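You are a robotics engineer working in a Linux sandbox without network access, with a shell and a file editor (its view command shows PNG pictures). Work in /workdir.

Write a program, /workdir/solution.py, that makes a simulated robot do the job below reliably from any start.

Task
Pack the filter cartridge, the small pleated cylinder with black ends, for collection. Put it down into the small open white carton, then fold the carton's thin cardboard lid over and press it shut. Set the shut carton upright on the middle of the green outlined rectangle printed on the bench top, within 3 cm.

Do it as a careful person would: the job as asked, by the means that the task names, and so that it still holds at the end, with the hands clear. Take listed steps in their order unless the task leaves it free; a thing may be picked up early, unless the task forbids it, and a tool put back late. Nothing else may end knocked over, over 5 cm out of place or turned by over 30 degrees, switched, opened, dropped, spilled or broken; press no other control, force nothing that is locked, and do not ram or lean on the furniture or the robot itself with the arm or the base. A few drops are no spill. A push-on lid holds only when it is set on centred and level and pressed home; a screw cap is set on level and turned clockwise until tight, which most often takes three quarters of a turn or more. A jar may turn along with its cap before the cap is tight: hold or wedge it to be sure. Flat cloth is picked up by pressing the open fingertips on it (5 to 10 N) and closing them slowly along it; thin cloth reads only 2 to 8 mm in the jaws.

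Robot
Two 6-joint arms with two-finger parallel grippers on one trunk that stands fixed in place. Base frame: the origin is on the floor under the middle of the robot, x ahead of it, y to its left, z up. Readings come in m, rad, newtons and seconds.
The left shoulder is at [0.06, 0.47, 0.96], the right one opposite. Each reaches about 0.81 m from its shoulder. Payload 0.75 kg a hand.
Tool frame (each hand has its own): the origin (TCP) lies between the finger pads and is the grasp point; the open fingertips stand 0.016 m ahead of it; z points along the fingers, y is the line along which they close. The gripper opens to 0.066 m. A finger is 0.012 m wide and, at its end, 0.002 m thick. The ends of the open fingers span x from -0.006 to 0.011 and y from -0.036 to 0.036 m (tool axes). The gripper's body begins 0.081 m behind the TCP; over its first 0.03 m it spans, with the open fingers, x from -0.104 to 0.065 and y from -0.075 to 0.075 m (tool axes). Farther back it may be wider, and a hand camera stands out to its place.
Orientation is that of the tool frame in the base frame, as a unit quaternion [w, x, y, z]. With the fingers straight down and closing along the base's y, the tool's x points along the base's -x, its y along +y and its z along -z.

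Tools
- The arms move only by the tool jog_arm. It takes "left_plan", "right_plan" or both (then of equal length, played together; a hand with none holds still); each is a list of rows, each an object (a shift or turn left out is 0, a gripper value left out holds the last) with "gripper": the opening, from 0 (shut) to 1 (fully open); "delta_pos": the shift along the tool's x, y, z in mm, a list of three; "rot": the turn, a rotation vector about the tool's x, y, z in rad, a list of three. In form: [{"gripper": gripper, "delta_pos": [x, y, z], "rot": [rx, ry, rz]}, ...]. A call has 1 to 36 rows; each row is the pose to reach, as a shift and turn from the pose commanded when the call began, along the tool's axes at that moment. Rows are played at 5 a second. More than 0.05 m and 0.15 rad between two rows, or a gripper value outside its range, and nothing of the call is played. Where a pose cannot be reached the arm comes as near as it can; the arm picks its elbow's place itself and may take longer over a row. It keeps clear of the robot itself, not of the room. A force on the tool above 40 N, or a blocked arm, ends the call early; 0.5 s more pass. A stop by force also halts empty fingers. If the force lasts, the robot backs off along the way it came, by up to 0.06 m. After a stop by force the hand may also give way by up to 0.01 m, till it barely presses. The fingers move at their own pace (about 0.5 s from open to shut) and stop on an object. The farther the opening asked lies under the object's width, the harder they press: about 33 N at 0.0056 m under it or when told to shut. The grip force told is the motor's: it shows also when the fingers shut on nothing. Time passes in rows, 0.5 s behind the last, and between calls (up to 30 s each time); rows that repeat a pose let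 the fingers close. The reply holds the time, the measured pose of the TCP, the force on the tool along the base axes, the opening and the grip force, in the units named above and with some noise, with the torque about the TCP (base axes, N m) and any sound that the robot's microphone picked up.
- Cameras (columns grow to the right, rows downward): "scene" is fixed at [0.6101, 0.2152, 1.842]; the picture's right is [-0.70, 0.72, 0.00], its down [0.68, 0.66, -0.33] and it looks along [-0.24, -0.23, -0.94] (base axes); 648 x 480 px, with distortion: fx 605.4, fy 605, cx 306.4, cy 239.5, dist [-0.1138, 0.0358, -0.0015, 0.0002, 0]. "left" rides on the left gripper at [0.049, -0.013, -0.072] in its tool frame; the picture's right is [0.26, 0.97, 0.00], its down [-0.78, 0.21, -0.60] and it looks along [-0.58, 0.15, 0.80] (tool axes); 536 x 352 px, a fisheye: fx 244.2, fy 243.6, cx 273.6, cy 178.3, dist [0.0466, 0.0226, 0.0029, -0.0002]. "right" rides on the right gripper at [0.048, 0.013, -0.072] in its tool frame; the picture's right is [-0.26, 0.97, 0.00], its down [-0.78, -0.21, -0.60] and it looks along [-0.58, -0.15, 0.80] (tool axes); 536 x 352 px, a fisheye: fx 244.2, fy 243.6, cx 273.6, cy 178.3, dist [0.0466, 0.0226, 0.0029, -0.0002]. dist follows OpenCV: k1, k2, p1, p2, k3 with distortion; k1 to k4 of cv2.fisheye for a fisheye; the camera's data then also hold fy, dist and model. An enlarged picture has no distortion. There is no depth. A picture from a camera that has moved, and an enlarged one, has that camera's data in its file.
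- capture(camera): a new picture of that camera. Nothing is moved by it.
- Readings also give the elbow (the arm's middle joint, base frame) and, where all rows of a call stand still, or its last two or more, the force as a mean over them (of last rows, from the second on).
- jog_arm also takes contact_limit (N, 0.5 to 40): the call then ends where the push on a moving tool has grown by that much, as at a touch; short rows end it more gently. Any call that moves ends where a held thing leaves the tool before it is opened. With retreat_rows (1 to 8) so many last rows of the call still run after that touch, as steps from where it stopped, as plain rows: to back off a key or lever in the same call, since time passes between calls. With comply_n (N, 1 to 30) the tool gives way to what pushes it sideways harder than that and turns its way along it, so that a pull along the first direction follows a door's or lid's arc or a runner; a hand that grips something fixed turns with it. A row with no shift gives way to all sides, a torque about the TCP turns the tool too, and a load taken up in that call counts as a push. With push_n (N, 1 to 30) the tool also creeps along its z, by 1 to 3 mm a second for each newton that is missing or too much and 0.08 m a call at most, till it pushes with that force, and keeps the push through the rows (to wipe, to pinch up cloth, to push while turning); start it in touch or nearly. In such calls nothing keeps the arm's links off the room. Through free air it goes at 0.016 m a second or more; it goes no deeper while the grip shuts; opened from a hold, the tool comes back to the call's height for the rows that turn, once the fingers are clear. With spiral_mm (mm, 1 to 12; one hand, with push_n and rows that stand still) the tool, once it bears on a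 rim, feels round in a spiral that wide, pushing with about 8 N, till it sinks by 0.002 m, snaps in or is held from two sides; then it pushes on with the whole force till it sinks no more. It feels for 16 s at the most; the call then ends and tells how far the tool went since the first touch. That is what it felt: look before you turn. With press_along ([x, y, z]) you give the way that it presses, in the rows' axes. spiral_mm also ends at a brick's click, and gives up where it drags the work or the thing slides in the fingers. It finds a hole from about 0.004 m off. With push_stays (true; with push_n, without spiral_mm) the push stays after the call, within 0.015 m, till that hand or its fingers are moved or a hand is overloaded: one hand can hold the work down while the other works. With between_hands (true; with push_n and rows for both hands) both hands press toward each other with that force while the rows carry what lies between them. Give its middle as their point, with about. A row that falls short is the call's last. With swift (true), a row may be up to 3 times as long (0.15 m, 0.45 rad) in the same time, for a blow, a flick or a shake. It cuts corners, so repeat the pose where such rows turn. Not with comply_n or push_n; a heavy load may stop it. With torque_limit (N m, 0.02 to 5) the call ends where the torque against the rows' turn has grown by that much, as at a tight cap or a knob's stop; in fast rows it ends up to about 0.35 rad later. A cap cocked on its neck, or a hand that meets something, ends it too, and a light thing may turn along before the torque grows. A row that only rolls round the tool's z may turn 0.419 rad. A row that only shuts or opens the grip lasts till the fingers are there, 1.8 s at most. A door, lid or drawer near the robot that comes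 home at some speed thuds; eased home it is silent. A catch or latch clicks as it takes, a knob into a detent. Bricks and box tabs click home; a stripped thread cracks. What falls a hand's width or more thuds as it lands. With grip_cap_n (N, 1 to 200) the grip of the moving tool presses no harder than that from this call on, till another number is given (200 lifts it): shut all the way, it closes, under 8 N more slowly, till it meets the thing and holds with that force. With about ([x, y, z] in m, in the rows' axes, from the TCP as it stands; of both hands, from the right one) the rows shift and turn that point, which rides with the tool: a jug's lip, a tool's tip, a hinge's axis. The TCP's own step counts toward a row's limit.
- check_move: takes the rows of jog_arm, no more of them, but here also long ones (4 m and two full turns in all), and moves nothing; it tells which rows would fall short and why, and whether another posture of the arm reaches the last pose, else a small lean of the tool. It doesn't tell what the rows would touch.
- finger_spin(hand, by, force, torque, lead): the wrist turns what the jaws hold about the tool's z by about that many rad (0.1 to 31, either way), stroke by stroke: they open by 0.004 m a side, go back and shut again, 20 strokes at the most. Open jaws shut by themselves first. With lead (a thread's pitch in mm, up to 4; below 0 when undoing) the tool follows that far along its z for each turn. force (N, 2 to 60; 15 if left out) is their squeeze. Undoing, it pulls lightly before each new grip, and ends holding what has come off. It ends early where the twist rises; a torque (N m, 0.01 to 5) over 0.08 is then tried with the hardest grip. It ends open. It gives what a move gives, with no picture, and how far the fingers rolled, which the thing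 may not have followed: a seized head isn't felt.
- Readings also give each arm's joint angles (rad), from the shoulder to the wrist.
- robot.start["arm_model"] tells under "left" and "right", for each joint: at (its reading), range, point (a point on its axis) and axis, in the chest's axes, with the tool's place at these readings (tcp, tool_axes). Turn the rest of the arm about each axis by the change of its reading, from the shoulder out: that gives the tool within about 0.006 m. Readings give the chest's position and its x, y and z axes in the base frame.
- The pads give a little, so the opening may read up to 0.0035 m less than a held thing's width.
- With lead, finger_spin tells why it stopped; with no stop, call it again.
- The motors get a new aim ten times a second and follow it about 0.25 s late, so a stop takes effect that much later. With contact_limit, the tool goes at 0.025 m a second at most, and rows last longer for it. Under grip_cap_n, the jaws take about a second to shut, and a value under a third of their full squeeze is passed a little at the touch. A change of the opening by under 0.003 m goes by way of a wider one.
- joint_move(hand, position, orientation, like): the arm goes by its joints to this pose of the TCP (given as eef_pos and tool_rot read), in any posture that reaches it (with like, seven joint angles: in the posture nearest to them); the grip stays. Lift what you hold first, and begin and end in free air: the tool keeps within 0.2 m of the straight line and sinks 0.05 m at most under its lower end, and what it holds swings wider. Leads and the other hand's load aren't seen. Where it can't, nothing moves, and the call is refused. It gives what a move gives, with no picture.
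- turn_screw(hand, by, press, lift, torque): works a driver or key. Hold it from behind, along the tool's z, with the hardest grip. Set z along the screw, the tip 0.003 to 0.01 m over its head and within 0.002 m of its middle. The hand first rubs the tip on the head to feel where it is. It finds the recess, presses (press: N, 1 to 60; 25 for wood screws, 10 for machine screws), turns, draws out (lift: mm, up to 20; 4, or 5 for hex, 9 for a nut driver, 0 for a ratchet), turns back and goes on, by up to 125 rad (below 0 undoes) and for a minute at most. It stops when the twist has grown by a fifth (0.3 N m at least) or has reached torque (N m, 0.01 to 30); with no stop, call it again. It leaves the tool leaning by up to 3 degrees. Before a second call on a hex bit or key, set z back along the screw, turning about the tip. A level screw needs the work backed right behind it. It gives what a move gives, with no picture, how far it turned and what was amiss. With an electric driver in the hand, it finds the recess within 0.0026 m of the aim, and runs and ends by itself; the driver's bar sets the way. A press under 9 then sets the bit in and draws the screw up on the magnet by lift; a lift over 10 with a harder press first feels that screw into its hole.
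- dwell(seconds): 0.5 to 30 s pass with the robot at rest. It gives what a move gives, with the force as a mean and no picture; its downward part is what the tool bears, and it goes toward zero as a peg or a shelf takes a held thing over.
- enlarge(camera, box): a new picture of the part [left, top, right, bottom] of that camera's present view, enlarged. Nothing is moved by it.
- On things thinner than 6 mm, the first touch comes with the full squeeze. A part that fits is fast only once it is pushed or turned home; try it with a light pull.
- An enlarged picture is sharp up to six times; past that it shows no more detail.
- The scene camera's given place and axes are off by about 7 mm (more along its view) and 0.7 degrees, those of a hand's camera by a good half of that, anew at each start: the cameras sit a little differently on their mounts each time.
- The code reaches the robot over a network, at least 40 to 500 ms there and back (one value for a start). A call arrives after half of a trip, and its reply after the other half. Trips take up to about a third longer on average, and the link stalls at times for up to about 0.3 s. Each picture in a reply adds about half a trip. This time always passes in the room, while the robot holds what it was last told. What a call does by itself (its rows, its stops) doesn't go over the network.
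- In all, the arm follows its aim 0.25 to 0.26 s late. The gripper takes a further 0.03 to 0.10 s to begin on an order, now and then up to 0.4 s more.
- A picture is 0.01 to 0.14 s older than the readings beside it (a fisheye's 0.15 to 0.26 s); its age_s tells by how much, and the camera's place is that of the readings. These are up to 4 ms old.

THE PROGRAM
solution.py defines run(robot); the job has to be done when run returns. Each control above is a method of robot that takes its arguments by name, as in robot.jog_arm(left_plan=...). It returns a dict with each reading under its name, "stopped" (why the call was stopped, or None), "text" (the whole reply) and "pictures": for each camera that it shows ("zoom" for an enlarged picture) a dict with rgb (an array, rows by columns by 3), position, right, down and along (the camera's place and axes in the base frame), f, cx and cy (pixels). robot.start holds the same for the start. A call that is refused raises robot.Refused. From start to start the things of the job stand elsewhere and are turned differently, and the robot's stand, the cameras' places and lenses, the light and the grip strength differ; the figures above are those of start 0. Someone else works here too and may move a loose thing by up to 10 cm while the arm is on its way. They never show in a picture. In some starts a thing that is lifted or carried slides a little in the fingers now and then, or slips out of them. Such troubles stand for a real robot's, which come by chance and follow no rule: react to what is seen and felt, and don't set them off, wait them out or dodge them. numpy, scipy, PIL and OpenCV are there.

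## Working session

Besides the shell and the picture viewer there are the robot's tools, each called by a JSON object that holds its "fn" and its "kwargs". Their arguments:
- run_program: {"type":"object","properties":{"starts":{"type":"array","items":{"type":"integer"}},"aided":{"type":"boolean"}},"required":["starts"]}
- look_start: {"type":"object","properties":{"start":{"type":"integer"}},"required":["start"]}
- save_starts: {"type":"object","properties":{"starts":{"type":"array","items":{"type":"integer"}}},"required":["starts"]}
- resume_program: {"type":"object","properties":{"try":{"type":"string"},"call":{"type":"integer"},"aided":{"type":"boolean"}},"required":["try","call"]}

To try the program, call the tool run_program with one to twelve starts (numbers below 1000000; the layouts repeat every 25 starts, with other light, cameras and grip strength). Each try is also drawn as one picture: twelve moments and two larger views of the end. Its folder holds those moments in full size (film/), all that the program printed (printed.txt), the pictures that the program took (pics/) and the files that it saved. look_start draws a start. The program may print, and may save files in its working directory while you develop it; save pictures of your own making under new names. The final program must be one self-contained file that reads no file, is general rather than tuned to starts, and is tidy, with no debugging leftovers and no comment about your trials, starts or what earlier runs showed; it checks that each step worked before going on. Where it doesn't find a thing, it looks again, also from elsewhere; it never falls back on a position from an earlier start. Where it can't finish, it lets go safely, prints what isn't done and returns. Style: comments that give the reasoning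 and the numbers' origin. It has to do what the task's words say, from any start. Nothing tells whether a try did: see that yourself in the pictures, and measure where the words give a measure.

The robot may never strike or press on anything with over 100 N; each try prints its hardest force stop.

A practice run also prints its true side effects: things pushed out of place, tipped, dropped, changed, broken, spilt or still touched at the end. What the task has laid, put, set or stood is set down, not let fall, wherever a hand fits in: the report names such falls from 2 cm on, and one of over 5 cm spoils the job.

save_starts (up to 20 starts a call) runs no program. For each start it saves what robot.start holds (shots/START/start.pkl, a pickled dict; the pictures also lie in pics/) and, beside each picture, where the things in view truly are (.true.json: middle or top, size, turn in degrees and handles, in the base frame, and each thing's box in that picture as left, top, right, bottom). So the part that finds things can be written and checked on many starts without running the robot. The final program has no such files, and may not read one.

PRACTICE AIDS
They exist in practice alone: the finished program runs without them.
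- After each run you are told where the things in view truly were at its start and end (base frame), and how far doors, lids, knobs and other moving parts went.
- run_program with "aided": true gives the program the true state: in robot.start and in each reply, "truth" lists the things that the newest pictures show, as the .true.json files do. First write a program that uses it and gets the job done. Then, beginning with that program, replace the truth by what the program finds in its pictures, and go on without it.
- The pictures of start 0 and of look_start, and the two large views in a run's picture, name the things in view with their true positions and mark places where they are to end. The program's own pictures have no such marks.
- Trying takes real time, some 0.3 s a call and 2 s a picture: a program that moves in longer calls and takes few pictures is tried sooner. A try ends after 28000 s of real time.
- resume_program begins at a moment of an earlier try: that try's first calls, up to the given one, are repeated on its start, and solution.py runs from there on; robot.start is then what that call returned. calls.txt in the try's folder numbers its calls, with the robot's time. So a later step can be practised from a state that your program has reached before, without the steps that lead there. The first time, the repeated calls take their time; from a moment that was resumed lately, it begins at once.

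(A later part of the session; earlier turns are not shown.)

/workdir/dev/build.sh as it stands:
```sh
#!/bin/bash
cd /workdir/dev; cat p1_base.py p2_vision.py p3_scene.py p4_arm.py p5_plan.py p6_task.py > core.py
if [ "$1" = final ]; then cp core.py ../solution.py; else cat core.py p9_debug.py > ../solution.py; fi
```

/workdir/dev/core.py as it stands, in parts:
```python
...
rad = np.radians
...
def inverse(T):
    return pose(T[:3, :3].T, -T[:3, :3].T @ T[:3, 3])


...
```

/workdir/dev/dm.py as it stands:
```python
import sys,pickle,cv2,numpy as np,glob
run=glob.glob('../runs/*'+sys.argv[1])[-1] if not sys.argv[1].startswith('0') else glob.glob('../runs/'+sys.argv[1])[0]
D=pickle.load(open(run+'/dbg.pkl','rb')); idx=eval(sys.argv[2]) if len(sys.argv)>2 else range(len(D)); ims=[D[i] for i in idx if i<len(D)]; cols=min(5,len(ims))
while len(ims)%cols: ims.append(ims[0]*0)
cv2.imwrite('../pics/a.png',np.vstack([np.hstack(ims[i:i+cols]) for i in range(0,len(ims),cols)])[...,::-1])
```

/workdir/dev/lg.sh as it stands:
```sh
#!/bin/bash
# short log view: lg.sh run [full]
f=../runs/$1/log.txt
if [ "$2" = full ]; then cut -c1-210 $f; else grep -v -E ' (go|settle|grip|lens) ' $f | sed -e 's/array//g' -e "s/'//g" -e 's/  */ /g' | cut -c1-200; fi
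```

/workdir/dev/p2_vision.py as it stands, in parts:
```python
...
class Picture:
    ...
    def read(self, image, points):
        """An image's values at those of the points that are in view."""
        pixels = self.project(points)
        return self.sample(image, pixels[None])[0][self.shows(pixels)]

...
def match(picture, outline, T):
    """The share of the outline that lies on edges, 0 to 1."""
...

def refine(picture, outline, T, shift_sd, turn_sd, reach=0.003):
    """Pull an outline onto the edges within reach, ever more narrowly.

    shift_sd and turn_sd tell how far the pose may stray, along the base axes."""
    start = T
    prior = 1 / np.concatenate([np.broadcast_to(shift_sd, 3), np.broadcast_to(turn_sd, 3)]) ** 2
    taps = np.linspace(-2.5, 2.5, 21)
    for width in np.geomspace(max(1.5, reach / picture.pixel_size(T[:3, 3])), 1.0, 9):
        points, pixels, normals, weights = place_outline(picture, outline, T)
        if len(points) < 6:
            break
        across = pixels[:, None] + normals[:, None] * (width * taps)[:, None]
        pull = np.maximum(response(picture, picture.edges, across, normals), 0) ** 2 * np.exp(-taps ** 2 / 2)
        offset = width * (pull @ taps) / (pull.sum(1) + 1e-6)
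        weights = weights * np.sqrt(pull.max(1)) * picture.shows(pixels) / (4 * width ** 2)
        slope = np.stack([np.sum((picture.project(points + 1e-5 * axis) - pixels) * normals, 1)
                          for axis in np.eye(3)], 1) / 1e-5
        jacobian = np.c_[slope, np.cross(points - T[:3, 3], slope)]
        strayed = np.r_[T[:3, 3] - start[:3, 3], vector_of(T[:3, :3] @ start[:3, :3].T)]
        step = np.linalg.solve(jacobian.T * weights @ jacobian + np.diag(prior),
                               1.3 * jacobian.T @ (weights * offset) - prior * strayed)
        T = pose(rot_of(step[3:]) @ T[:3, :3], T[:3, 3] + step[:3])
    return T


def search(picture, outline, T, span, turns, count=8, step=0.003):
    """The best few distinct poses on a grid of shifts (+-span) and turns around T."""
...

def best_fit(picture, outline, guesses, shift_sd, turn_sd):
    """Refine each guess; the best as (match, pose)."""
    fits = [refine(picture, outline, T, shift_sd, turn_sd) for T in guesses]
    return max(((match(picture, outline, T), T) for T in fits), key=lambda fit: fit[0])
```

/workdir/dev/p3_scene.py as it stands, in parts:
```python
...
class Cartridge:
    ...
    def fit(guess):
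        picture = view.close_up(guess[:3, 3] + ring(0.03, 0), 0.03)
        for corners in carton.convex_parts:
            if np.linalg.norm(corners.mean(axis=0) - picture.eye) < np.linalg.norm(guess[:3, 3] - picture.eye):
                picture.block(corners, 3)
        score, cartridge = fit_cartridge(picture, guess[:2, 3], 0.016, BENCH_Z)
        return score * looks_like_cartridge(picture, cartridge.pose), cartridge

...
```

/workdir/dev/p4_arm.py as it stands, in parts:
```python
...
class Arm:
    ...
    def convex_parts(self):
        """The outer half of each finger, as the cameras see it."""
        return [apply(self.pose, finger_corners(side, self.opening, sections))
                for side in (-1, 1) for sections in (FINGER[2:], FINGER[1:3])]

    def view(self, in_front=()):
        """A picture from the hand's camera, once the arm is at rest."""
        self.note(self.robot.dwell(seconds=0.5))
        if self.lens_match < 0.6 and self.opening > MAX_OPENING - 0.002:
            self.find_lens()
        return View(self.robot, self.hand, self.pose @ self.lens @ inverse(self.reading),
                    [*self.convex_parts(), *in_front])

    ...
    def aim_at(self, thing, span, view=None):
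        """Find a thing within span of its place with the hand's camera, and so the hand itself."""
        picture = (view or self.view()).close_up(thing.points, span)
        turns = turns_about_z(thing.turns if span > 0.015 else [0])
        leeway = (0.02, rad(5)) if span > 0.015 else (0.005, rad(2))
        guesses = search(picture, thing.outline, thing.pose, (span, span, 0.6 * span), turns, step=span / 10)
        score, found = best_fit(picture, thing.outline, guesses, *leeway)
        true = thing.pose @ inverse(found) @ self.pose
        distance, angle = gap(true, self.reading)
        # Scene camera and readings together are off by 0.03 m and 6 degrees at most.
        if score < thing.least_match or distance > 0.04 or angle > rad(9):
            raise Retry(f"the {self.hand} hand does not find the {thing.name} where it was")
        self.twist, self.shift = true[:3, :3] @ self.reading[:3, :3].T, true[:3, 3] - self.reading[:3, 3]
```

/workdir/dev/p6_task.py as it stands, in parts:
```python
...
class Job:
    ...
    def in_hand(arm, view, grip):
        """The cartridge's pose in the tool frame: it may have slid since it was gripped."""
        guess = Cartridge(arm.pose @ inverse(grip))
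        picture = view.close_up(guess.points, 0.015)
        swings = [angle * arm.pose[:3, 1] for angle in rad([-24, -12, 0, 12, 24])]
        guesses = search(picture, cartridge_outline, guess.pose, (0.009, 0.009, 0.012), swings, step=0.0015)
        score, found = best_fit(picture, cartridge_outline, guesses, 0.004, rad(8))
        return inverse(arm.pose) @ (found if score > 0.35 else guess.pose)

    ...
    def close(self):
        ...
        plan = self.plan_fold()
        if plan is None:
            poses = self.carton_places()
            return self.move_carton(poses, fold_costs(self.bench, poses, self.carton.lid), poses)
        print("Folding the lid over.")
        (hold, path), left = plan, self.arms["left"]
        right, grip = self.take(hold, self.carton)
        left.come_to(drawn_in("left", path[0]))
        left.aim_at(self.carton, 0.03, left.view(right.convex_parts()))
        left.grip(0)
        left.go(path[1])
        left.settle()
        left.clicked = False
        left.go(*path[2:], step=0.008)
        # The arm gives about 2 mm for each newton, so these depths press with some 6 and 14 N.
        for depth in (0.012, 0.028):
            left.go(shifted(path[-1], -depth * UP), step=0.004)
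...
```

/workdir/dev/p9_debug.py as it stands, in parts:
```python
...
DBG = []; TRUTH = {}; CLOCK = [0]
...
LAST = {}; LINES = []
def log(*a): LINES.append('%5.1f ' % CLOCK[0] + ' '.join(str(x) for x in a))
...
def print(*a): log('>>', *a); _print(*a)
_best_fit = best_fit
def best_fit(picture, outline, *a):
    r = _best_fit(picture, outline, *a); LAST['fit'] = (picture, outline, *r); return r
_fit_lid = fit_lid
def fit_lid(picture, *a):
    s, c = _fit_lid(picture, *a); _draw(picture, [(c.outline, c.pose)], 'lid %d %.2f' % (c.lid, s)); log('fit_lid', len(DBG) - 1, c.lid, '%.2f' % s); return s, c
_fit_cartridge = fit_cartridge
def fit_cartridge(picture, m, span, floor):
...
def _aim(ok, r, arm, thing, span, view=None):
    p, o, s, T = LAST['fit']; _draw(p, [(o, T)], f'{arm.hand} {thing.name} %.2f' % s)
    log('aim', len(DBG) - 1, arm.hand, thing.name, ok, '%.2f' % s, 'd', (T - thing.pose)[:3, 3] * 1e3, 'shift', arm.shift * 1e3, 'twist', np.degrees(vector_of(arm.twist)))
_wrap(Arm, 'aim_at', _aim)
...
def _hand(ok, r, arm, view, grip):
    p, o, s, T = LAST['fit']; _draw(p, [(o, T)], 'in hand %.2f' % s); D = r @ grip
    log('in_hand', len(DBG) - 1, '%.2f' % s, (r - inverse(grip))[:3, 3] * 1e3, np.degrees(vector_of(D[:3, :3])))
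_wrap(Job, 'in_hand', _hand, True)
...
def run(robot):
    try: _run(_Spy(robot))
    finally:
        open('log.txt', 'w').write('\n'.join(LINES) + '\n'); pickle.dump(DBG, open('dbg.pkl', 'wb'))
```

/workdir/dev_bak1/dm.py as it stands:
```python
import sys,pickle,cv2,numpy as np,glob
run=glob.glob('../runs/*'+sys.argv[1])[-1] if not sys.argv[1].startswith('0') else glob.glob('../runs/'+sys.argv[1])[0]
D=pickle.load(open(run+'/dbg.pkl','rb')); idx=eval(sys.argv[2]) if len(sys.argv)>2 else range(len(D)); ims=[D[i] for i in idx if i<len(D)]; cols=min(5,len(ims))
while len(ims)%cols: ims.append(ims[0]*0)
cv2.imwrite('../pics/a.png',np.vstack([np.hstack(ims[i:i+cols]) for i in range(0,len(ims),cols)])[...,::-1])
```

```bash
cd /workdir/dev && ./lg.sh 013_start8 | grep -E "aim|>>|!" | head -40; for s in 2 4 5 6 7; do ./lg.sh 013_start$s | grep -E "aim|!|in_hand" | cut -d' ' -f2-7 | sed 's/True//' | awk '{printf "%s | ", $0}' | sed -e 's/aim [0-9]* //g' -e 's/ d |/|/g'; echo; done; python dm.py 013_start8 "[int(l.split()[2]) for l in open('../runs/013_start8/log.txt') if ' aim ' in l and 'left' in l and (' False' in l or float(l.split()[0])>620)][:15]"
```

```text
 2.5 >> Putting the cartridge in with the left hand.
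 17.6 aim 2 left cartridge True 0.68 d [ 9. 9.9 -2.3] shift [-8.9 -4.9 2.6] twist [-1.9 0. -0. ]
 21.2 aim 3 left cartridge False 0.15 d [-2.6 7.9 -4.4] shift [-8.9 -4.9 2.6] twist [-1.9 0. -0. ]
 21.2 >> Looking again: the left hand does not find the cartridge where it was.
 25.8 >> Moving the carton with the left hand.
 37.4 aim 7 left carton True 0.63 d [-6.4 1.6 -1.3] shift [-4.2 -0.4 3. ] twist [-1.9 -0.4 0.7]
 43.1 aim 8 left carton True 0.59 d [1.2 0.7 2.1] shift [-4.4 -0.5 0.6] twist [-2.2 0.2 1. ]
 60.0 >> Putting the cartridge in with the left hand.
 68.0 aim 11 left cartridge True 0.73 d [ 5.8 8.8 -3.2] shift [-10.5 -3.6 3.4] twist [-2.2 -0.1 -0. ]
 71.4 aim 12 left cartridge True 0.67 d [-1.2 -0.4 1.4] shift [-9.1 -3.2 2. ] twist [-2.2 0.1 0. ]
 83.1 aim 14 left carton True 0.71 d [ 2.3 -0.8 -2.5] shift [-6.3 -3. 4.6] twist [-1.9 2.5 0.1]
 85.8 aim 16 left carton True 0.51 d [ 1.3 -0.2 0.2] shift [-6.9 -3.1 4.4] twist [-1.7 2.9 0.3]
100.0 >> Folding the lid over.
105.8 aim 19 right carton True 0.69 d [10.2 -1.5 -7.3] shift [-3.6 -2.8 4.8] twist [ 1.7 3.8 -2.1]
113.2 aim 20 right carton True 0.69 d [-6.9 1.6 -1.7] shift [ 2.3 -4.6 6.1] twist [ 2.1 3.8 -2.8]
116.6 aim 21 right carton True 0.67 d [ 0.1 -0.1 -0.1] shift [ 1.9 -4.5 6.3] twist [ 2. 3.9 -3.1]
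125.6 aim 22 left carton False 0.65 d [31.9 6.3 -8.8] shift [-6.9 -3.1 4.4] twist [0. 0. 0.]
125.6 >> Looking again: the left hand does not find the carton where it was.
139.9 >> Folding the lid over.
145.9 aim 25 right carton True 0.70 d [11.5 -5.6 -1.3] shift [-3.4 -2.8 5.4] twist [ 1.7 3.8 -2.1]
151.9 aim 26 right carton True 0.68 d [-6.6 1.5 -1. ] shift [ 2.1 -4.6 6.1] twist [ 2. 3.8 -3. ]
157.8 aim 27 right carton True 0.63 d [-0.1 -0.2 -0.1] shift [ 2.1 -4.3 6.3] twist [ 1.9 3.7 -3. ]
166.6 aim 28 left carton False 0.64 d [ 34.7 6.8 -10. ] shift [-6.9 -3.1 4.4] twist [0. 0. 0.]
166.6 >> Looking again: the left hand does not find the carton where it was.
180.3 >> Moving the carton with the left hand.
186.4 aim 31 left carton True 0.61 d [-1.3 7. 3.2] shift [-5.5 -4.1 0.5] twist [-1.9 0.1 0.6]
192.4 aim 32 left carton True 0.54 d [-1.1 -0.4 -0.1] shift [-7.2 -3.4 1.5] twist [-1.9 -1.5 1.4]
209.3 >> Folding the lid over.
215.2 aim 35 right carton True 0.68 d [11.2 -6.6 -2.3] shift [-3. -2.3 5.9] twist [ 1.9 3.8 -2.3]
222.4 aim 36 right carton True 0.68 d [-7.2 1.8 -1. ] shift [ 2.8 -4.3 6.6] twist [ 2.2 3.5 -3.2]
228.1 aim 37 right carton True 0.69 d [-0. -0.3 -0.3] shift [ 2.7 -4. 7. ] twist [ 2.1 3.6 -3.4]
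236.9 aim 38 left carton False 0.61 d [ 32.6 6.5 -12.2] shift [-7.2 -3.4 1.5] twist [0. 0. 0.]
236.9 >> Looking again: the left hand does not find the carton where it was.
250.4 >> Folding the lid over.
256.3 aim 41 right carton True 0.68 d [11.7 -6.3 -1.4] shift [-3.3 -2.2 5.8] twist [ 1.9 3.8 -2.3]
262.3 aim 42 right carton True 0.70 d [-6.8 1.7 -1.4] shift [ 2.5 -4.2 6.8] twist [ 2.2 3.6 -3. ]
268.1 aim 43 right carton True 0.70 d [-0.3 -0.1 0. ] shift [ 2.4 -4.2 6.7] twist [ 2.3 3.5 -3.3]
276.9 aim 44 left carton False 0.61 d [28.1 6.9 -8.6] shift [-7.2 -3.4 1.5] twist [0. 0. 0.]
276.9 >> Looking again: the left hand does not find the carton where it was.
290.6 >> Moving the carton with the left hand.
19.0 left carton  | 25.4 left carton  | 56.0 left cartridge  | 60.2 left cartridge  | 80.7 in_hand 8 0.52 [-2.4 0.7 | 80.7 left carton  | 85.0 in_hand 10 0.55 [ 0.3 | 85.0 left carton  | right carton  0.64 | right carton  0.66 | right carton  0.66 | left carton  0.53 | ! jog_arm None [heard: click] | 
19.1 left carton  | 26.9 left carton  | 62.5 left cartridge  | 67.0 left cartridge  | 78.6 in_hand 8 0.62 [-3.6 0.2 | 78.6 left carton  | 85.2 in_hand 10 0.59 [-3.5 -0.1 | 85.2 left carton  | right carton  0.66 | right carton  0.65 | right carton  0.68 | right carton  0.68 | left carton  0.66 | ! jog_arm None [heard: click] | 
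19.5 left carton  | 28.9 left carton  | 60.4 left cartridge  | 65.1 left cartridge  | 79.2 in_hand 8 0.65 [ 1.1 | 79.2 left carton  | 86.6 in_hand 10 0.62 [ 1. | 86.6 left carton  | right carton  0.62 | right carton  0.60 | right carton  0.62 | left carton  0.63 | ! jog_arm None [heard: click] | 
19.0 left carton  | 25.4 left carton  | 51.4 left cartridge  | 55.0 left cartridge  | 67.3 in_hand 8 0.53 [-4.9 0.6 | 67.3 left carton  | 72.7 in_hand 10 0.52 [-1.2 -0.1 | 72.7 left carton  | 92.4 right carton  | right carton  0.68 | right carton  0.67 | left carton  0.66 | ! jog_arm None [heard: click] | 
17.5 left carton  | 23.9 left carton  | 27.9 left carton  | 57.9 left cartridge  | 61.8 left cartridge  | 73.0 in_hand 9 0.61 [ 0.8 | 73.0 left carton  | 77.7 in_hand 11 0.58 [ 0.6 | 77.7 left carton  | 98.5 right carton  | right carton  0.58 | right carton  0.65 | left carton  0.63 | ! jog_arm None [heard: click] | 
```

View /workdir/pics/a.png

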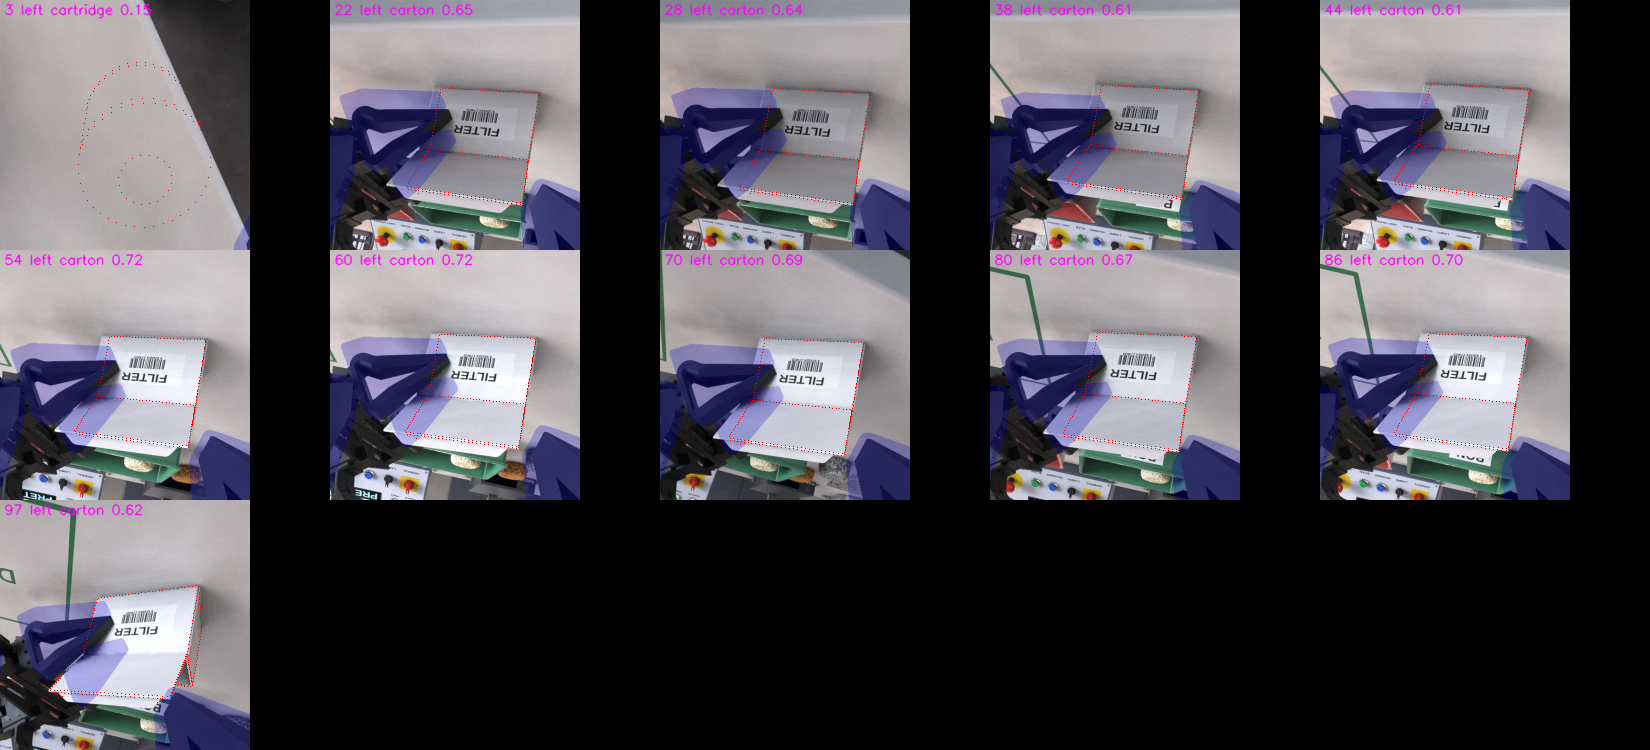

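```bash
cd /workdir/dev && export OMP_NUM_THREADS=1 OPENBLAS_NUM_THREADS=1; python - <<'E'
def sub(f,a,b):
    s=open(f).read(); assert s.count(a)==1,(f,a); open(f,'w').write(s.replace(a,b))
sub('p2_vision.py','''def best_fit(picture, outline, guesses, shift_sd, turn_sd):
    """Refine each guess; the best as (match, pose)."""
    fits = [refine(picture, outline, T, shift_sd, turn_sd) for T in guesses]
    return max(((match(picture, outline, T), T) for T in fits), key=lambda fit: fit[0])
''','''def best_fit(picture, outline, guesses, shift_sd, turn_sd, expected=None):
    """Refine each guess; the best as (match, pose).  Far from an expected pose it has to match better."""
    def merit(fit):
        strayed = 0 if expected is None else (fit[1] - expected)[:3, 3] / shift_sd
        return fit[0] - 0.012 * np.sum(np.square(strayed))
    fits = [refine(picture, outline, T, shift_sd, turn_sd, expected) for T in guesses]
    return max(((match(picture, outline, T), T) for T in fits), key=merit)
''')
sub('p2_vision.py','''def refine(picture, outline, T, shift_sd, turn_sd, reach=0.003):
    """Pull an outline onto the edges within reach, ever more narrowly.

    shift_sd and turn_sd tell how far the pose may stray, along the base axes."""
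    start = T
''','''def refine(picture, outline, T, shift_sd, turn_sd, expected=None):
    """Pull an outline onto the edges within 0.003 m, ever more narrowly.

    shift_sd and turn_sd tell how far it may stray from the expected pose, along the base axes."""
    start = T if expected is None else expected
''')
sub('p2_vision.py','max(1.5, reach / picture','max(1.5, 0.003 / picture')
sub('p4_arm.py','''        leeway = (0.02, rad(5)) if span > 0.015 else (0.005, rad(2))
        guesses = search(picture, thing.outline, thing.pose, (span, span, 0.6 * span), turns, step=span / 10)
        score, found = best_fit(picture, thing.outline, guesses, *leeway)
''','''        # The height is the surest part: the bench's is known, and the readings' is good to 0.005.
        leeway = ((span / 2, span / 2, 0.005), rad(3 if span > 0.015 else 2))
        guesses = search(picture, thing.outline, thing.pose, (span, span, 0.01), turns, step=span / 10)
        score, found = best_fit(picture, thing.outline, guesses, *leeway, thing.pose)
''')
sub('p4_arm.py','''    def view(self, in_front=()):''','''    def view(self):''')
sub('p4_arm.py','''self.pose @ self.lens @ inverse(self.reading),
                    [*self.convex_parts(), *in_front])''','''self.pose @ self.lens @ inverse(self.reading), self.convex_parts())''')
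sub('p6_task.py','left.aim_at(self.carton, 0.03, left.view(right.convex_parts()))','left.aim_at(self.carton, 0.024)')
sub('p6_task.py','best_fit(picture, cartridge_outline, guesses, 0.004, rad(8))','best_fit(picture, cartridge_outline, guesses, 0.005, rad(8), guess.pose)')
sub('p9_debug.py','''    r = _best_fit(picture, outline, *a); LAST['fit'] = (picture, outline, *r); return r
''','''    r = _best_fit(picture, outline, *a); LAST['fit'] = (picture, outline, *r); return r
REC = []
def rec(kind, p, **k):
    REC.append(dict(kind=kind, n=len(DBG) - 1, png=cv2.imencode('.png', p.rgb.astype(np.uint8))[1], blocked=cv2.imencode('.png', p.blocked)[1], focal=p.focal, centre=p.centre, axes=p.axes, eye=p.eye, **k))
''')
sub('p9_debug.py','''    log('aim', len(DBG)''','''    rec('aim', p, hand=arm.hand, name=thing.name, pose=thing.pose, lid=getattr(thing, 'lid', None), span=span, reading=arm.reading, found=T, ok=ok, score=s, after=arm.pose, holding=bool(arm.trail))
    log('aim', len(DBG)''')
sub('p9_debug.py','''    log('in_hand', len''','''    rec('hand', p, tool=arm.pose, grip=grip, found=T, score=s)
    log('in_hand', len''')
sub('p9_debug.py',"pickle.dump(DBG, open('dbg.pkl', 'wb'))","pickle.dump(DBG, open('dbg.pkl', 'wb')); pickle.dump(REC, open('rec.pkl', 'wb'))")
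E
./build.sh; cat > ev.sh <<'E'
#!/bin/bash
# compact event view of runs
for d in ../runs/$1; do echo "== $(basename $d)"; python3 - $d <<'P'
import sys,re
out=[]
for l in open(sys.argv[1]+'/log.txt'):
    w=l.replace('[',' ').replace(']',' ').split()
    if len(w)<2: continue
    if w[1]=='aim': out.append(f"{w[2]}{w[3][0]}{'K' if w[4]=='cartridge' else 'C'}{'' if w[5]=='True' else '!!'} {w[6][1:]} d"+','.join('%.0f'%float(x) for x in w[8:11]))
    elif w[1]=='in_hand': out.append(f"{w[2]}H {w[3][1:]} "+','.join('%.0f'%float(x) for x in w[4:10]))
    elif w[1]=='!': out.append('click' if 'click' in l and 'None' in l else l.strip()[:200])
    elif w[1]=='lens': out.append('lens'+w[3][1:])
    elif w[1]=='fit_lid': out.append(f"{w[2]}L{w[3]} {w[4][1:]}")
    elif w[1]=='fit_cart': out.append(f"{w[2]}{w[3][0]}{'' if w[4]=='True' else 'ly'} {w[5][1:]}")
    elif w[1]=='>>': out.append('\n '+w[0]+' '+(' '.join(w[2:]) if w[2] in('Looking','Not') else ' '.join(w[2:5]))+':')
print(' | '.join(out).replace(': |',':').replace('| \n','\n'))
P
done
E
chmod +x ev.sh
```

```text
(no output)
```

{"fn": "run_program", "kwargs": {"starts": [8,9,10,11,12,13]}}

```text
start 8: the program ran to its end; ended at 121 s after 85 calls; force stops 0; side effects: none; picture: runs/014_start8/film.png
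truly, at the start (base frame, m): filter cartridge middle [0.27, 0.057, 0.955], turned 180.0 degrees; small white carton top [0.414, 0.127, 0.934], turned 89.0 degrees; small white carton lid middle [0.364, 0.128, 1.016], turned to 130.0 degrees (shut 0.0, open 150.0); small white carton middle [0.414, 0.127, 0.96], turned 89.0 degrees; green pick-up mark top [0.365, -0.165, 0.93], turned -90.0 degrees; ash grey dummy cheese middle [0.608, 0.265, 0.947], turned -90.0 degrees; round dummy cheese middle [0.648, 0.135, 0.954], turned -90.0 degrees; pass tray middle [0.638, 0.09, 0.955], turned -90.0 degrees; top right drawer middle [0.429, 0.005, 0.798], slid to 0.0 (shut 0.0, open 0.38)
truly, at the end (base frame, m): small white carton top [0.369, -0.164, 0.934], turned 73.0 degrees; small white carton lid middle [0.371, -0.165, 0.992], turned to -0.0 degrees (shut 0.0, open 150.0); small white carton middle [0.369, -0.164, 0.96], turned 73.0 degrees; green pick-up mark top [0.365, -0.165, 0.93], turned -90.0 degrees; round dummy cheese middle [0.623, 0.54, 0.963], turned -90.0 degrees; tall white dummy cheese middle [0.598, 0.69, 0.959], turned -90.0 degrees; ash grey dummy cheese middle [0.608, 0.265, 0.947], turned -90.0 degrees; wire rack middle [0.673, 0.47, 0.936], turned -89.0 degrees
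truly, parts that move: small white carton lid turns from 0 (shut) to 150 (open) degrees: 130 at the start, -0 to 130.1 on the way, -0 at the end; top right drawer slides from 0 (shut) to 380 (open) mm: 0 at the start, 0 to 0 on the way, 0 at the end; second right drawer slides from 0 (shut) to 380 (open) mm: 0 at the start, 0 to 0 on the way, 0 at the end
Putting the cartridge in with the left hand.
Folding the lid over.
Setting the carton on the rectangle.
Done: the shut carton stands 5 mm from the rectangle's middle.

start 9: the program ran to its end; ended at 348 s after 224 calls; force stops 0; side effects: none; picture: runs/014_start9/film.png
truly, at the start (base frame, m): filter cartridge middle [0.397, 0.177, 0.955], turned -129.0 degrees; small white carton top [0.366, -0.058, 0.934], turned -111.0 degrees; small white carton lid middle [0.413, -0.076, 1.016], turned to 130.0 degrees (shut 0.0, open 150.0); small white carton middle [0.366, -0.058, 0.96], turned -111.0 degrees; green pick-up mark top [0.415, -0.215, 0.93], turned -90.0 degrees; round dummy cheese middle [0.578, 0.49, 0.963], turned -90.0 degrees; tall white dummy cheese middle [0.553, 0.64, 0.959], turned -90.0 degrees; undersized dummy cheese middle [0.593, -0.16, 0.947], turned -90.0 degrees; reject tray middle [0.593, -0.2, 0.955], turned -90.0 degrees; wire rack middle [0.628, 0.42, 0.936], turned -89.0 degrees; top right drawer middle [0.479, -0.045, 0.798], slid to 0.0 (shut 0.0, open 0.38); ash grey dummy cheese middle [0.563, 0.215, 0.947], turned -90.0 degrees; pass tray middle [0.593, 0.04, 0.955], turned -90.0 degrees; round dummy cheese middle [0.678, 0.485, 0.962], turned -60.0 degrees; round dummy cheese middle [0.603, 0.085, 0.954], turned -90.0 degrees
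truly, at the end (base frame, m): small white carton top [0.419, -0.218, 0.934], turned 59.0 degrees; small white carton lid middle [0.42, -0.219, 0.992], turned to -0.0 degrees (shut 0.0, open 150.0); small white carton middle [0.419, -0.218, 0.96], turned 59.0 degrees; green pick-up mark top [0.415, -0.215, 0.93], turned -90.0 degrees; round dummy cheese middle [0.578, 0.49, 0.963], turned -90.0 degrees; tall white dummy cheese middle [0.553, 0.64, 0.959], turned -90.0 degrees; wire rack middle [0.628, 0.42, 0.936], turned -89.0 degrees; ash grey dummy cheese middle [0.563, 0.215, 0.947], turned -90.0 degrees; round dummy cheese middle [0.678, 0.485, 0.962], turned -60.0 degrees
truly, parts that move: small white carton lid turns from 0 (shut) to 150 (open) degrees: 130 at the start, -0 to 132.5 on the way, -0 at the end; top right drawer slides from 0 (shut) to 380 (open) mm: 0 at the start, 0 to 0 on the way, 0 at the end; second right drawer slides from 0 (shut) to 380 (open) mm: 0 at the start, 0 to 0 on the way, 0 at the end
Moving the carton with the left hand.
Moving the carton with the left hand.
Moving the carton with the left hand.
Looking again: the left hand does not find the carton where it was.
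Moving the carton with the right hand.
Putting the cartridge in with the left hand.
Folding the lid over.
Looking again: the lid is not down.
Folding the lid over.
Setting the carton on the rectangle.
Done: the shut carton stands 6 mm from the rectangle's middle.

start 10: the program ran to its end; ended at 225 s after 165 calls; force stops 0; side effects: none; picture: runs/014_start10/film.png
truly, at the start (base frame, m): filter cartridge middle [0.454, 0.163, 0.955], turned -58.0 degrees; small white carton top [0.449, -0.057, 0.934], turned 62.0 degrees; small white carton lid middle [0.404, -0.034, 1.016], turned to 130.0 degrees (shut 0.0, open 150.0); small white carton middle [0.449, -0.057, 0.96], turned 62.0 degrees; green pick-up mark top [0.515, -0.215, 0.93], turned -90.0 degrees
truly, at the end (base frame, m): small white carton lid middle [0.51, -0.219, 0.992], turned to -0.0 degrees (shut 0.0, open 150.0); small white carton middle [0.51, -0.217, 0.96], turned -1.0 degrees
truly, parts that move: small white carton lid turns from 0 (shut) to 150 (open) degrees: 130 at the start, -0 to 130.1 on the way, -0 at the end; top right drawer slides from 0 (shut) to 380 (open) mm: 0 at the start, 0 to 0 on the way, 0 at the end; second right drawer slides from 0 (shut) to 380 (open) mm: 0 at the start, 0 to 0 on the way, 0 at the end
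Moving the carton with the right hand.
Moving the carton with the left hand.
Putting the cartridge in with the left hand.
Moving the carton with the left hand.
Folding the lid over.
Setting the carton on the rectangle.
Done: the shut carton stands 8 mm from the rectangle's middle.

start 11: the program ran to its end; ended at 175 s after 116 calls; force stops 0; side effects: none; picture: runs/014_start11/film.png
truly, at the start (base frame, m): filter cartridge middle [0.306, 0.243, 0.955], turned 83.0 degrees; small white carton lid middle [0.404, 0.154, 1.016], turned to 130.0 degrees (shut 0.0, open 150.0); small white carton middle [0.454, 0.153, 0.96], turned 89.0 degrees; green pick-up mark top [0.365, -0.165, 0.93], turned -90.0 degrees; ash grey dummy cheese middle [0.57, 0.288, 0.947], turned -90.0 degrees; round dummy cheese middle [0.61, 0.158, 0.954], turned -90.0 degrees; pass tray middle [0.6, 0.113, 0.955], turned -90.0 degrees; round dummy cheese middle [0.585, 0.563, 0.963], turned -90.0 degrees; wire rack middle [0.635, 0.493, 0.936], turned -89.0 degrees; flat orange dummy cheese middle [0.7, 0.273, 0.944], turned -90.0 degrees
truly, at the end (base frame, m): small white carton top [0.361, -0.167, 0.934], turned 76.0 degrees; small white carton lid middle [0.363, -0.167, 0.992], turned to -0.0 degrees (shut 0.0, open 150.0); small white carton middle [0.361, -0.167, 0.96], turned 76.0 degrees; green pick-up mark top [0.365, -0.165, 0.93], turned -90.0 degrees; round dummy cheese middle [0.585, 0.563, 0.963], turned -90.0 degrees; ash grey dummy cheese middle [0.57, 0.288, 0.947], turned -90.0 degrees; wire rack middle [0.635, 0.493, 0.936], turned -89.0 degrees; tall white dummy cheese middle [0.56, 0.713, 0.959], turned -90.0 degrees; round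 dummy cheese middle [0.685, 0.558, 0.962], turned -60.0 degrees
truly, parts that move: small white carton lid turns from 0 (shut) to 150 (open) degrees: 130 at the start, -0 to 130.1 on the way, -0 at the end; top right drawer slides from 0 (shut) to 380 (open) mm: 0 at the start, 0 to 0 on the way, 0 at the end; second right drawer slides from 0 (shut) to 380 (open) mm: 0 at the start, 0 to 0 on the way, 0 at the end
Moving the carton with the left hand.
Putting the cartridge in with the left hand.
Looking again: the left hand does not find the cartridge where it was.
Putting the cartridge in with the left hand.
Folding the lid over.
Setting the carton on the rectangle.
Done: the shut carton stands 6 mm from the rectangle's middle.

start 12: the program ran to its end; ended at 179 s after 135 calls; force stops 0; side effects: none; picture: runs/014_start12/film.png
truly, at the start (base frame, m): filter cartridge middle [0.332, 0.166, 0.955], turned 41.0 degrees; small white carton top [0.49, 0.188, 0.934], turned -3.0 degrees; small white carton lid middle [0.493, 0.238, 1.016], turned to 130.0 degrees (shut 0.0, open 150.0); small white carton middle [0.49, 0.188, 0.96], turned -3.0 degrees; green pick-up mark top [0.415, -0.115, 0.93], turned -90.0 degrees; ash grey dummy cheese middle [0.62, 0.368, 0.947], turned -90.0 degrees; round dummy cheese middle [0.66, 0.238, 0.954], turned -90.0 degrees; pass tray middle [0.65, 0.193, 0.955], turned -90.0 degrees
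truly, at the end (base frame, m): small white carton top [0.412, -0.116, 0.934], turned 91.0 degrees; small white carton lid middle [0.414, -0.116, 0.992], turned to -0.0 degrees (shut 0.0, open 150.0); small white carton middle [0.412, -0.116, 0.96], turned 91.0 degrees; green pick-up mark top [0.415, -0.115, 0.93], turned -90.0 degrees; ash grey dummy cheese middle [0.62, 0.368, 0.947], turned -90.0 degrees; round dummy cheese middle [0.635, 0.643, 0.963], turned -90.0 degrees
truly, parts that move: small white carton lid turns from 0 (shut) to 150 (open) degrees: 130 at the start, -0 to 130.1 on the way, -0 at the end; top right drawer slides from 0 (shut) to 380 (open) mm: 0 at the start, 0 to 0 on the way, 0 at the end; second right drawer slides from 0 (shut) to 380 (open) mm: 0 at the start, 0 to 0 on the way, 0 at the end; gauge power key slides from 0 (shut) to 2 (open) mm: -0 at the start, -0 to -0 on the way, -0 at the end
Moving the carton with the left hand.
Looking again: the left hand does not find the carton where it was.
Moving the carton with the left hand.
Putting the cartridge in with the left hand.
Folding the lid over.
Setting the carton on the rectangle.
Done: the shut carton stands 4 mm from the rectangle's middle.

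start 13: the program ran to its end; ended at 157 s after 113 calls; force stops 0; side effects: none; picture: runs/014_start13/film.png
truly, at the start (base frame, m): filter cartridge middle [0.458, 0.145, 0.955], turned 67.0 degrees; small white carton top [0.416, 0.055, 0.934], turned -22.0 degrees; small white carton lid middle [0.435, 0.101, 1.016], turned to 130.0 degrees (shut 0.0, open 150.0); small white carton middle [0.416, 0.055, 0.96], turned -22.0 degrees; green pick-up mark top [0.465, -0.165, 0.93], turned -90.0 degrees; ash grey dummy cheese middle [0.619, 0.265, 0.947], turned -90.0 degrees; round dummy cheese middle [0.659, 0.135, 0.954], turned -90.0 degrees; pass tray middle [0.649, 0.09, 0.955], turned -90.0 degrees; undersized dummy cheese middle [0.649, -0.11, 0.947], turned -90.0 degrees; reject tray middle [0.649, -0.15, 0.955], turned -90.0 degrees; top right drawer middle [0.529, 0.005, 0.798], slid to 0.0 (shut 0.0, open 0.38)
truly, at the end (base frame, m): small white carton top [0.467, -0.17, 0.934], turned -3.0 degrees; small white carton lid middle [0.467, -0.171, 0.992], turned to -0.0 degrees (shut 0.0, open 150.0); small white carton middle [0.467, -0.17, 0.96], turned -3.0 degrees; green pick-up mark top [0.465, -0.165, 0.93], turned -90.0 degrees; ash grey dummy cheese middle [0.619, 0.265, 0.947], turned -90.0 degrees; wire rack middle [0.684, 0.47, 0.936], turned -89.0 degrees
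truly, parts that move: small white carton lid turns from 0 (shut) to 150 (open) degrees: 130 at the start, -0 to 130.7 on the way, -0 at the end; top right drawer slides from 0 (shut) to 380 (open) mm: 0 at the start, 0 to 0 on the way, 0 at the end; second right drawer slides from 0 (shut) to 380 (open) mm: 0 at the start, 0 to 0 on the way, 0 at the end
Putting the cartridge in with the left hand.
Moving the carton with the left hand.
Folding the lid over.
Setting the carton on the rectangle.
Done: the shut carton stands 5 mm from the rectangle's middle.
```

```bash
cd /workdir/dev; ./ev.sh '014*'; grep -B14 -A6 "lid is not down" ../runs/014_start9/log.txt | cut -c1-170
```

```text
== 014_start10
0L130 .75 | 1b .78 
 3.9 Moving the carton: lens.68 | 2rC .65 d3,-19,-9 | 3rC .56 d-8,8,3 | 4rC .67 d-1,1,1 | 5L130 .65 | 6b .77 
 52.2 Moving the carton: lens.73 | 7lC .61 d14,-13,-2 | 8lC .58 d-0,-1,2 | 9L130 .67 | 10b .77 
 85.6 Putting the cartridge: 11lK .75 d11,12,-2 | 12lK .69 d-2,-2,1 | 13H .62 1,-1,-1,0,0,0 | 14lC .59 d-1,3,-1 | 15H .62 0,-1,-1,0,0,0 | 16lC .59 d-1,-1,5 | 17L130 .67 | 18i .62 
 127.2 Moving the carton: 19lC .59 d10,10,-2 | 20lC .61 d-0,-2,4 | 21lC .58 d0,-0,-0 | 22L130 .67 | 23i .62 
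 159.8 Folding the lid: 24rC .64 d15,-13,2 | 25rC .64 d-8,4,1 | 26rC .59 d1,1,0 | 27lC .61 d3,17,-13 | click | 28L0 .67 
 207.8 Setting the carton: 29L0 .68 
 225.1 Done: the shut:
== 014_start11
0L130 .62 | 1b .70 
 2.4 Moving the carton: lens.73 | 2lC .68 d-3,-4,-1 | 3lC .68 d1,-1,-0 | 4L130 .59 | 5b .70 
 40.7 Putting the cartridge: 6lK .69 d1,-3,0 | 7lK!! .09 d6,7,-1 
 53.2 Looking again: the left hand does not find the cartridge where it was.: 8L130 .58 | 9L130 .59 | 10bly .11 | 11b .68 
 57.9 Putting the cartridge: 12lK .68 d-2,-1,0 | 13lK .63 d-0,-0,-0 | 14H .58 -0,-1,-0,0,-0,0 | 15lC .67 d1,1,2 | 16H .56 -0,-1,-1,0,-0,0 | 17lC .69 d-0,0,-0 | 18L130 .57 | 19L130 .59 | 20i .68 
 108.9 Folding the lid: lens.67 | 21rC .66 d-10,-4,1 | 22rC .65 d2,-3,1 | 23lC .56 d-1,-1,-0 | click | 24L0 .65 
 159.0 Setting the carton: 25L0 .72 
 175.0 Done: the shut:
== 014_start12
0L130 .63 | 1b .64 
 2.4 Moving the carton: lens.65 | 2lC .57 d8,-5,-3 | 3lC!! .17 d-10,4,-6 
 22.3 Looking again: the left hand does not find the carton where it was.: 4L140 .65 | 5b .63 
 28.0 Moving the carton: 6lC .54 d-4,3,2 | 7lC .50 d-3,-0,-3 | 8lC .47 d2,-3,-8 | 9lC .48 d-4,5,5 | 10L130 .63 | 11b .63 
 69.6 Putting the cartridge: 12lK .77 d1,3,4 | 13lK .62 d-0,2,1 | 14H .65 -0,-0,-0,-0,0,-0 | 15lC .62 d-1,2,2 | 16H .62 -0,-0,-0,0,0,0 | 17lC .62 d-1,0,-1 | 18L130 .63 | 19i .60 
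 115.3 Folding the lid: lens.58 | 20rC .67 d1,-3,7 | lens.61 | 21rC .60 d7,0,4 | 22rC .63 d1,0,-1 | 23lC .53 d-3,3,0 | click | 24L0 .57 
 164.7 Setting the carton: 25L0 .72 
 178.3 Done: the shut:
== 014_start13
0L130 .64 | 1b .71 
 3.8 Putting the cartridge: lens.52 | 2lK .73 d20,4,-11 | lens.60 | 3lK .71 d-1,1,2 | 4H .60 -2,2,-0,-2,-6,-1 | 5lC .71 d3,-2,2 | 6H .62 -2,1,0,-2,-6,-1 | 7lC .59 d-2,2,-1 | 8L130 .61 | 9i .65 
 59.2 Moving the carton: 10lC .71 d1,7,-5 | 11lC .47 d-0,-3,-1 | 12L130 .73 | 13ily .55 
 88.6 Folding the lid: lens.71 | 14rC .55 d24,2,9 | 15rC .57 d-9,6,1 | 16rC .66 d0,1,-0 | 17lC .50 d-10,7,-9 | click | 18L0 .61 
 138.8 Setting the carton: 19L0 .69 
 156.3 Done: the shut:
== 014_start8
0L130 .62 | 1b .62 
 2.5 Putting the cartridge: lens.59 | 2lK .67 d9,10,-2 | lens.60 | 3lK .61 d-0,-0,1 | 4H .47 0,1,3,0,-0,0 | 5lC .61 d-3,-4,1 | 6H .44 1,1,3,-0,-0,0 | 7lC .61 d0,-0,0 | 8L130 .61 | 9i .57 
 57.0 Folding the lid: lens.68 | 10rC .71 d9,-3,-9 | 11rC .68 d-7,1,-2 | 12rC .72 d-0,-0,0 | 13lC .58 d7,10,1 | click | 14L0 .67 
 102.6 Setting the carton: 15L0 .74 
 120.7 Done: the shut:
== 014_start9
0L130 .68 | 1b .65 
 3.0 Moving the carton: lens.60 | 2lC .61 d-1,-9,4 | 3lC .57 d5,2,5 | 4lC .59 d-1,0,-0 | 5L130 .60 | 6b .64 
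 57.5 Moving the carton: lens.70 | 7lC .62 d-9,-8,-13 | 8lC .59 d-0,0,-1 | 9L135 .63 | 10b .66 
 100.8 Moving the carton: 11lC .62 d-10,-5,3 | 12lC!! .12 d7,-7,2 
 116.1 Looking again: the left hand does not find the carton where it was.: 13L20 .47 | 14L130 .73 | 15b .67 
 122.0 Moving the carton: lens.63 | 16rC .63 d2,3,5 | 17rC .47 d0,-1,1 | 18L130 .62 | 19b .67 
 160.9 Putting the cartridge: 20lK .79 d-9,-8,-0 | 21lK .69 d1,1,1 | 22H .59 0,-0,-1,0,1,0 | 23lC .64 d-2,2,2 | 24H .59 1,-0,-1,0,1,0 | 25lC .66 d0,0,-0 | 26L130 .61 | 27i .61 
 207.8 Folding the lid: 28rC .72 d2,4,3 | 29rC .65 d4,-1,-1 | 30rC .65 d-0,-0,-0 | 31lC .59 d-6,10,-11 | click | 32L110 .57 | 33L110 .57 
 259.8 Looking again: the lid is not down.: 34L5 .78 
 276.8 Folding the lid: 35rC .57 d-4,6,-0 | 36rC .57 d3,-3,3 | 37rC .59 d0,-0,0 | 38lC .59 d5,-11,-3 | 39L0 .68 | 40L0 .69 
 330.5 Setting the carton: 41L0 .80 
 347.2 Done: the shut:
228.0 go right at [388.3  24.5 969. ] err [-0.3  0.8  0.5] F [-10 -10   2] op 65.9 
229.5 grip right at [388.   25.2 968.7] err [-0.6  1.5  0.2] F [ -7 -10   4] op 58.3 
235.0 aim 31 left carton True 0.59 d [ -6.5   9.6 -11.1] shift [ 0.7 -7.  10.6] twist [ 2.6 -1.5 -2.6]
238.4 grip left at [ 259.6  110.2 1082.5] err [-1.7  0.6 -3.5] F [-3  2  2] op 0.0 
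240.2 go left at [ 290.4   96.9 1034.3] err [-0.4  2.1  0.4] F [ 0 -3  8] op 0.0 
241.6 settle left at [ 291.2   94.1 1033.4] err [ 0.4 -0.7 -0.5] F [-4 13 -4] op 0.0 
247.3   ! jog_arm None ['heard: click']
247.3 go left at [ 410.1   62.9 1019.3] err [ 1.7 -2.1 13. ] F [ 2 -5 16] op 0.0 click
248.8 go left at [ 412.    61.3 1018.7] err [ 3.6 -3.7 24.4] F [ 4 -9 24] op 0.0 click
250.6 go left at [ 410.    65.2 1037.7] err [ 1.6  0.2 -3.6] F [ -1   0 -10] op 0.0 click
251.8 fit_lid 32 110 0.57
256.5 go left at [ 415.    59.4 1018.5] err [ 6.6 -5.6 40.2] F [ 5 -8 32] op 0.0 click
258.6 go left at [ 410.9   66.3 1037.9] err [ 2.5  1.3 -3.4] F [  0   0 -11] op 0.0 click
259.8 fit_lid 33 110 0.57
259.8 >> Looking again: the lid is not down.
266.5 grip left at [ 299.   462.4 1174.7] err [-1.7 -0.6  4.1] F [ 2  0 -7] op 65.9 click
270.6 grip right at [389.1  27.  968.3] err [ 0.5  3.3 -0.2] F [0 0 2] op 65.9 
272.3 go right at [380.2  -9.1 969.5] err [-0.2 -0.8 -5. ] F [11 12 -4] op 65.9 
276.8 fit_lid 34 5 0.78
276.8 SURVEY carton [398.2  62.8] 76 5 cart [398.2  62.8] True packed True shut False mark [ 408.5 -212.6] 
276.8 >> Folding the lid over.
```

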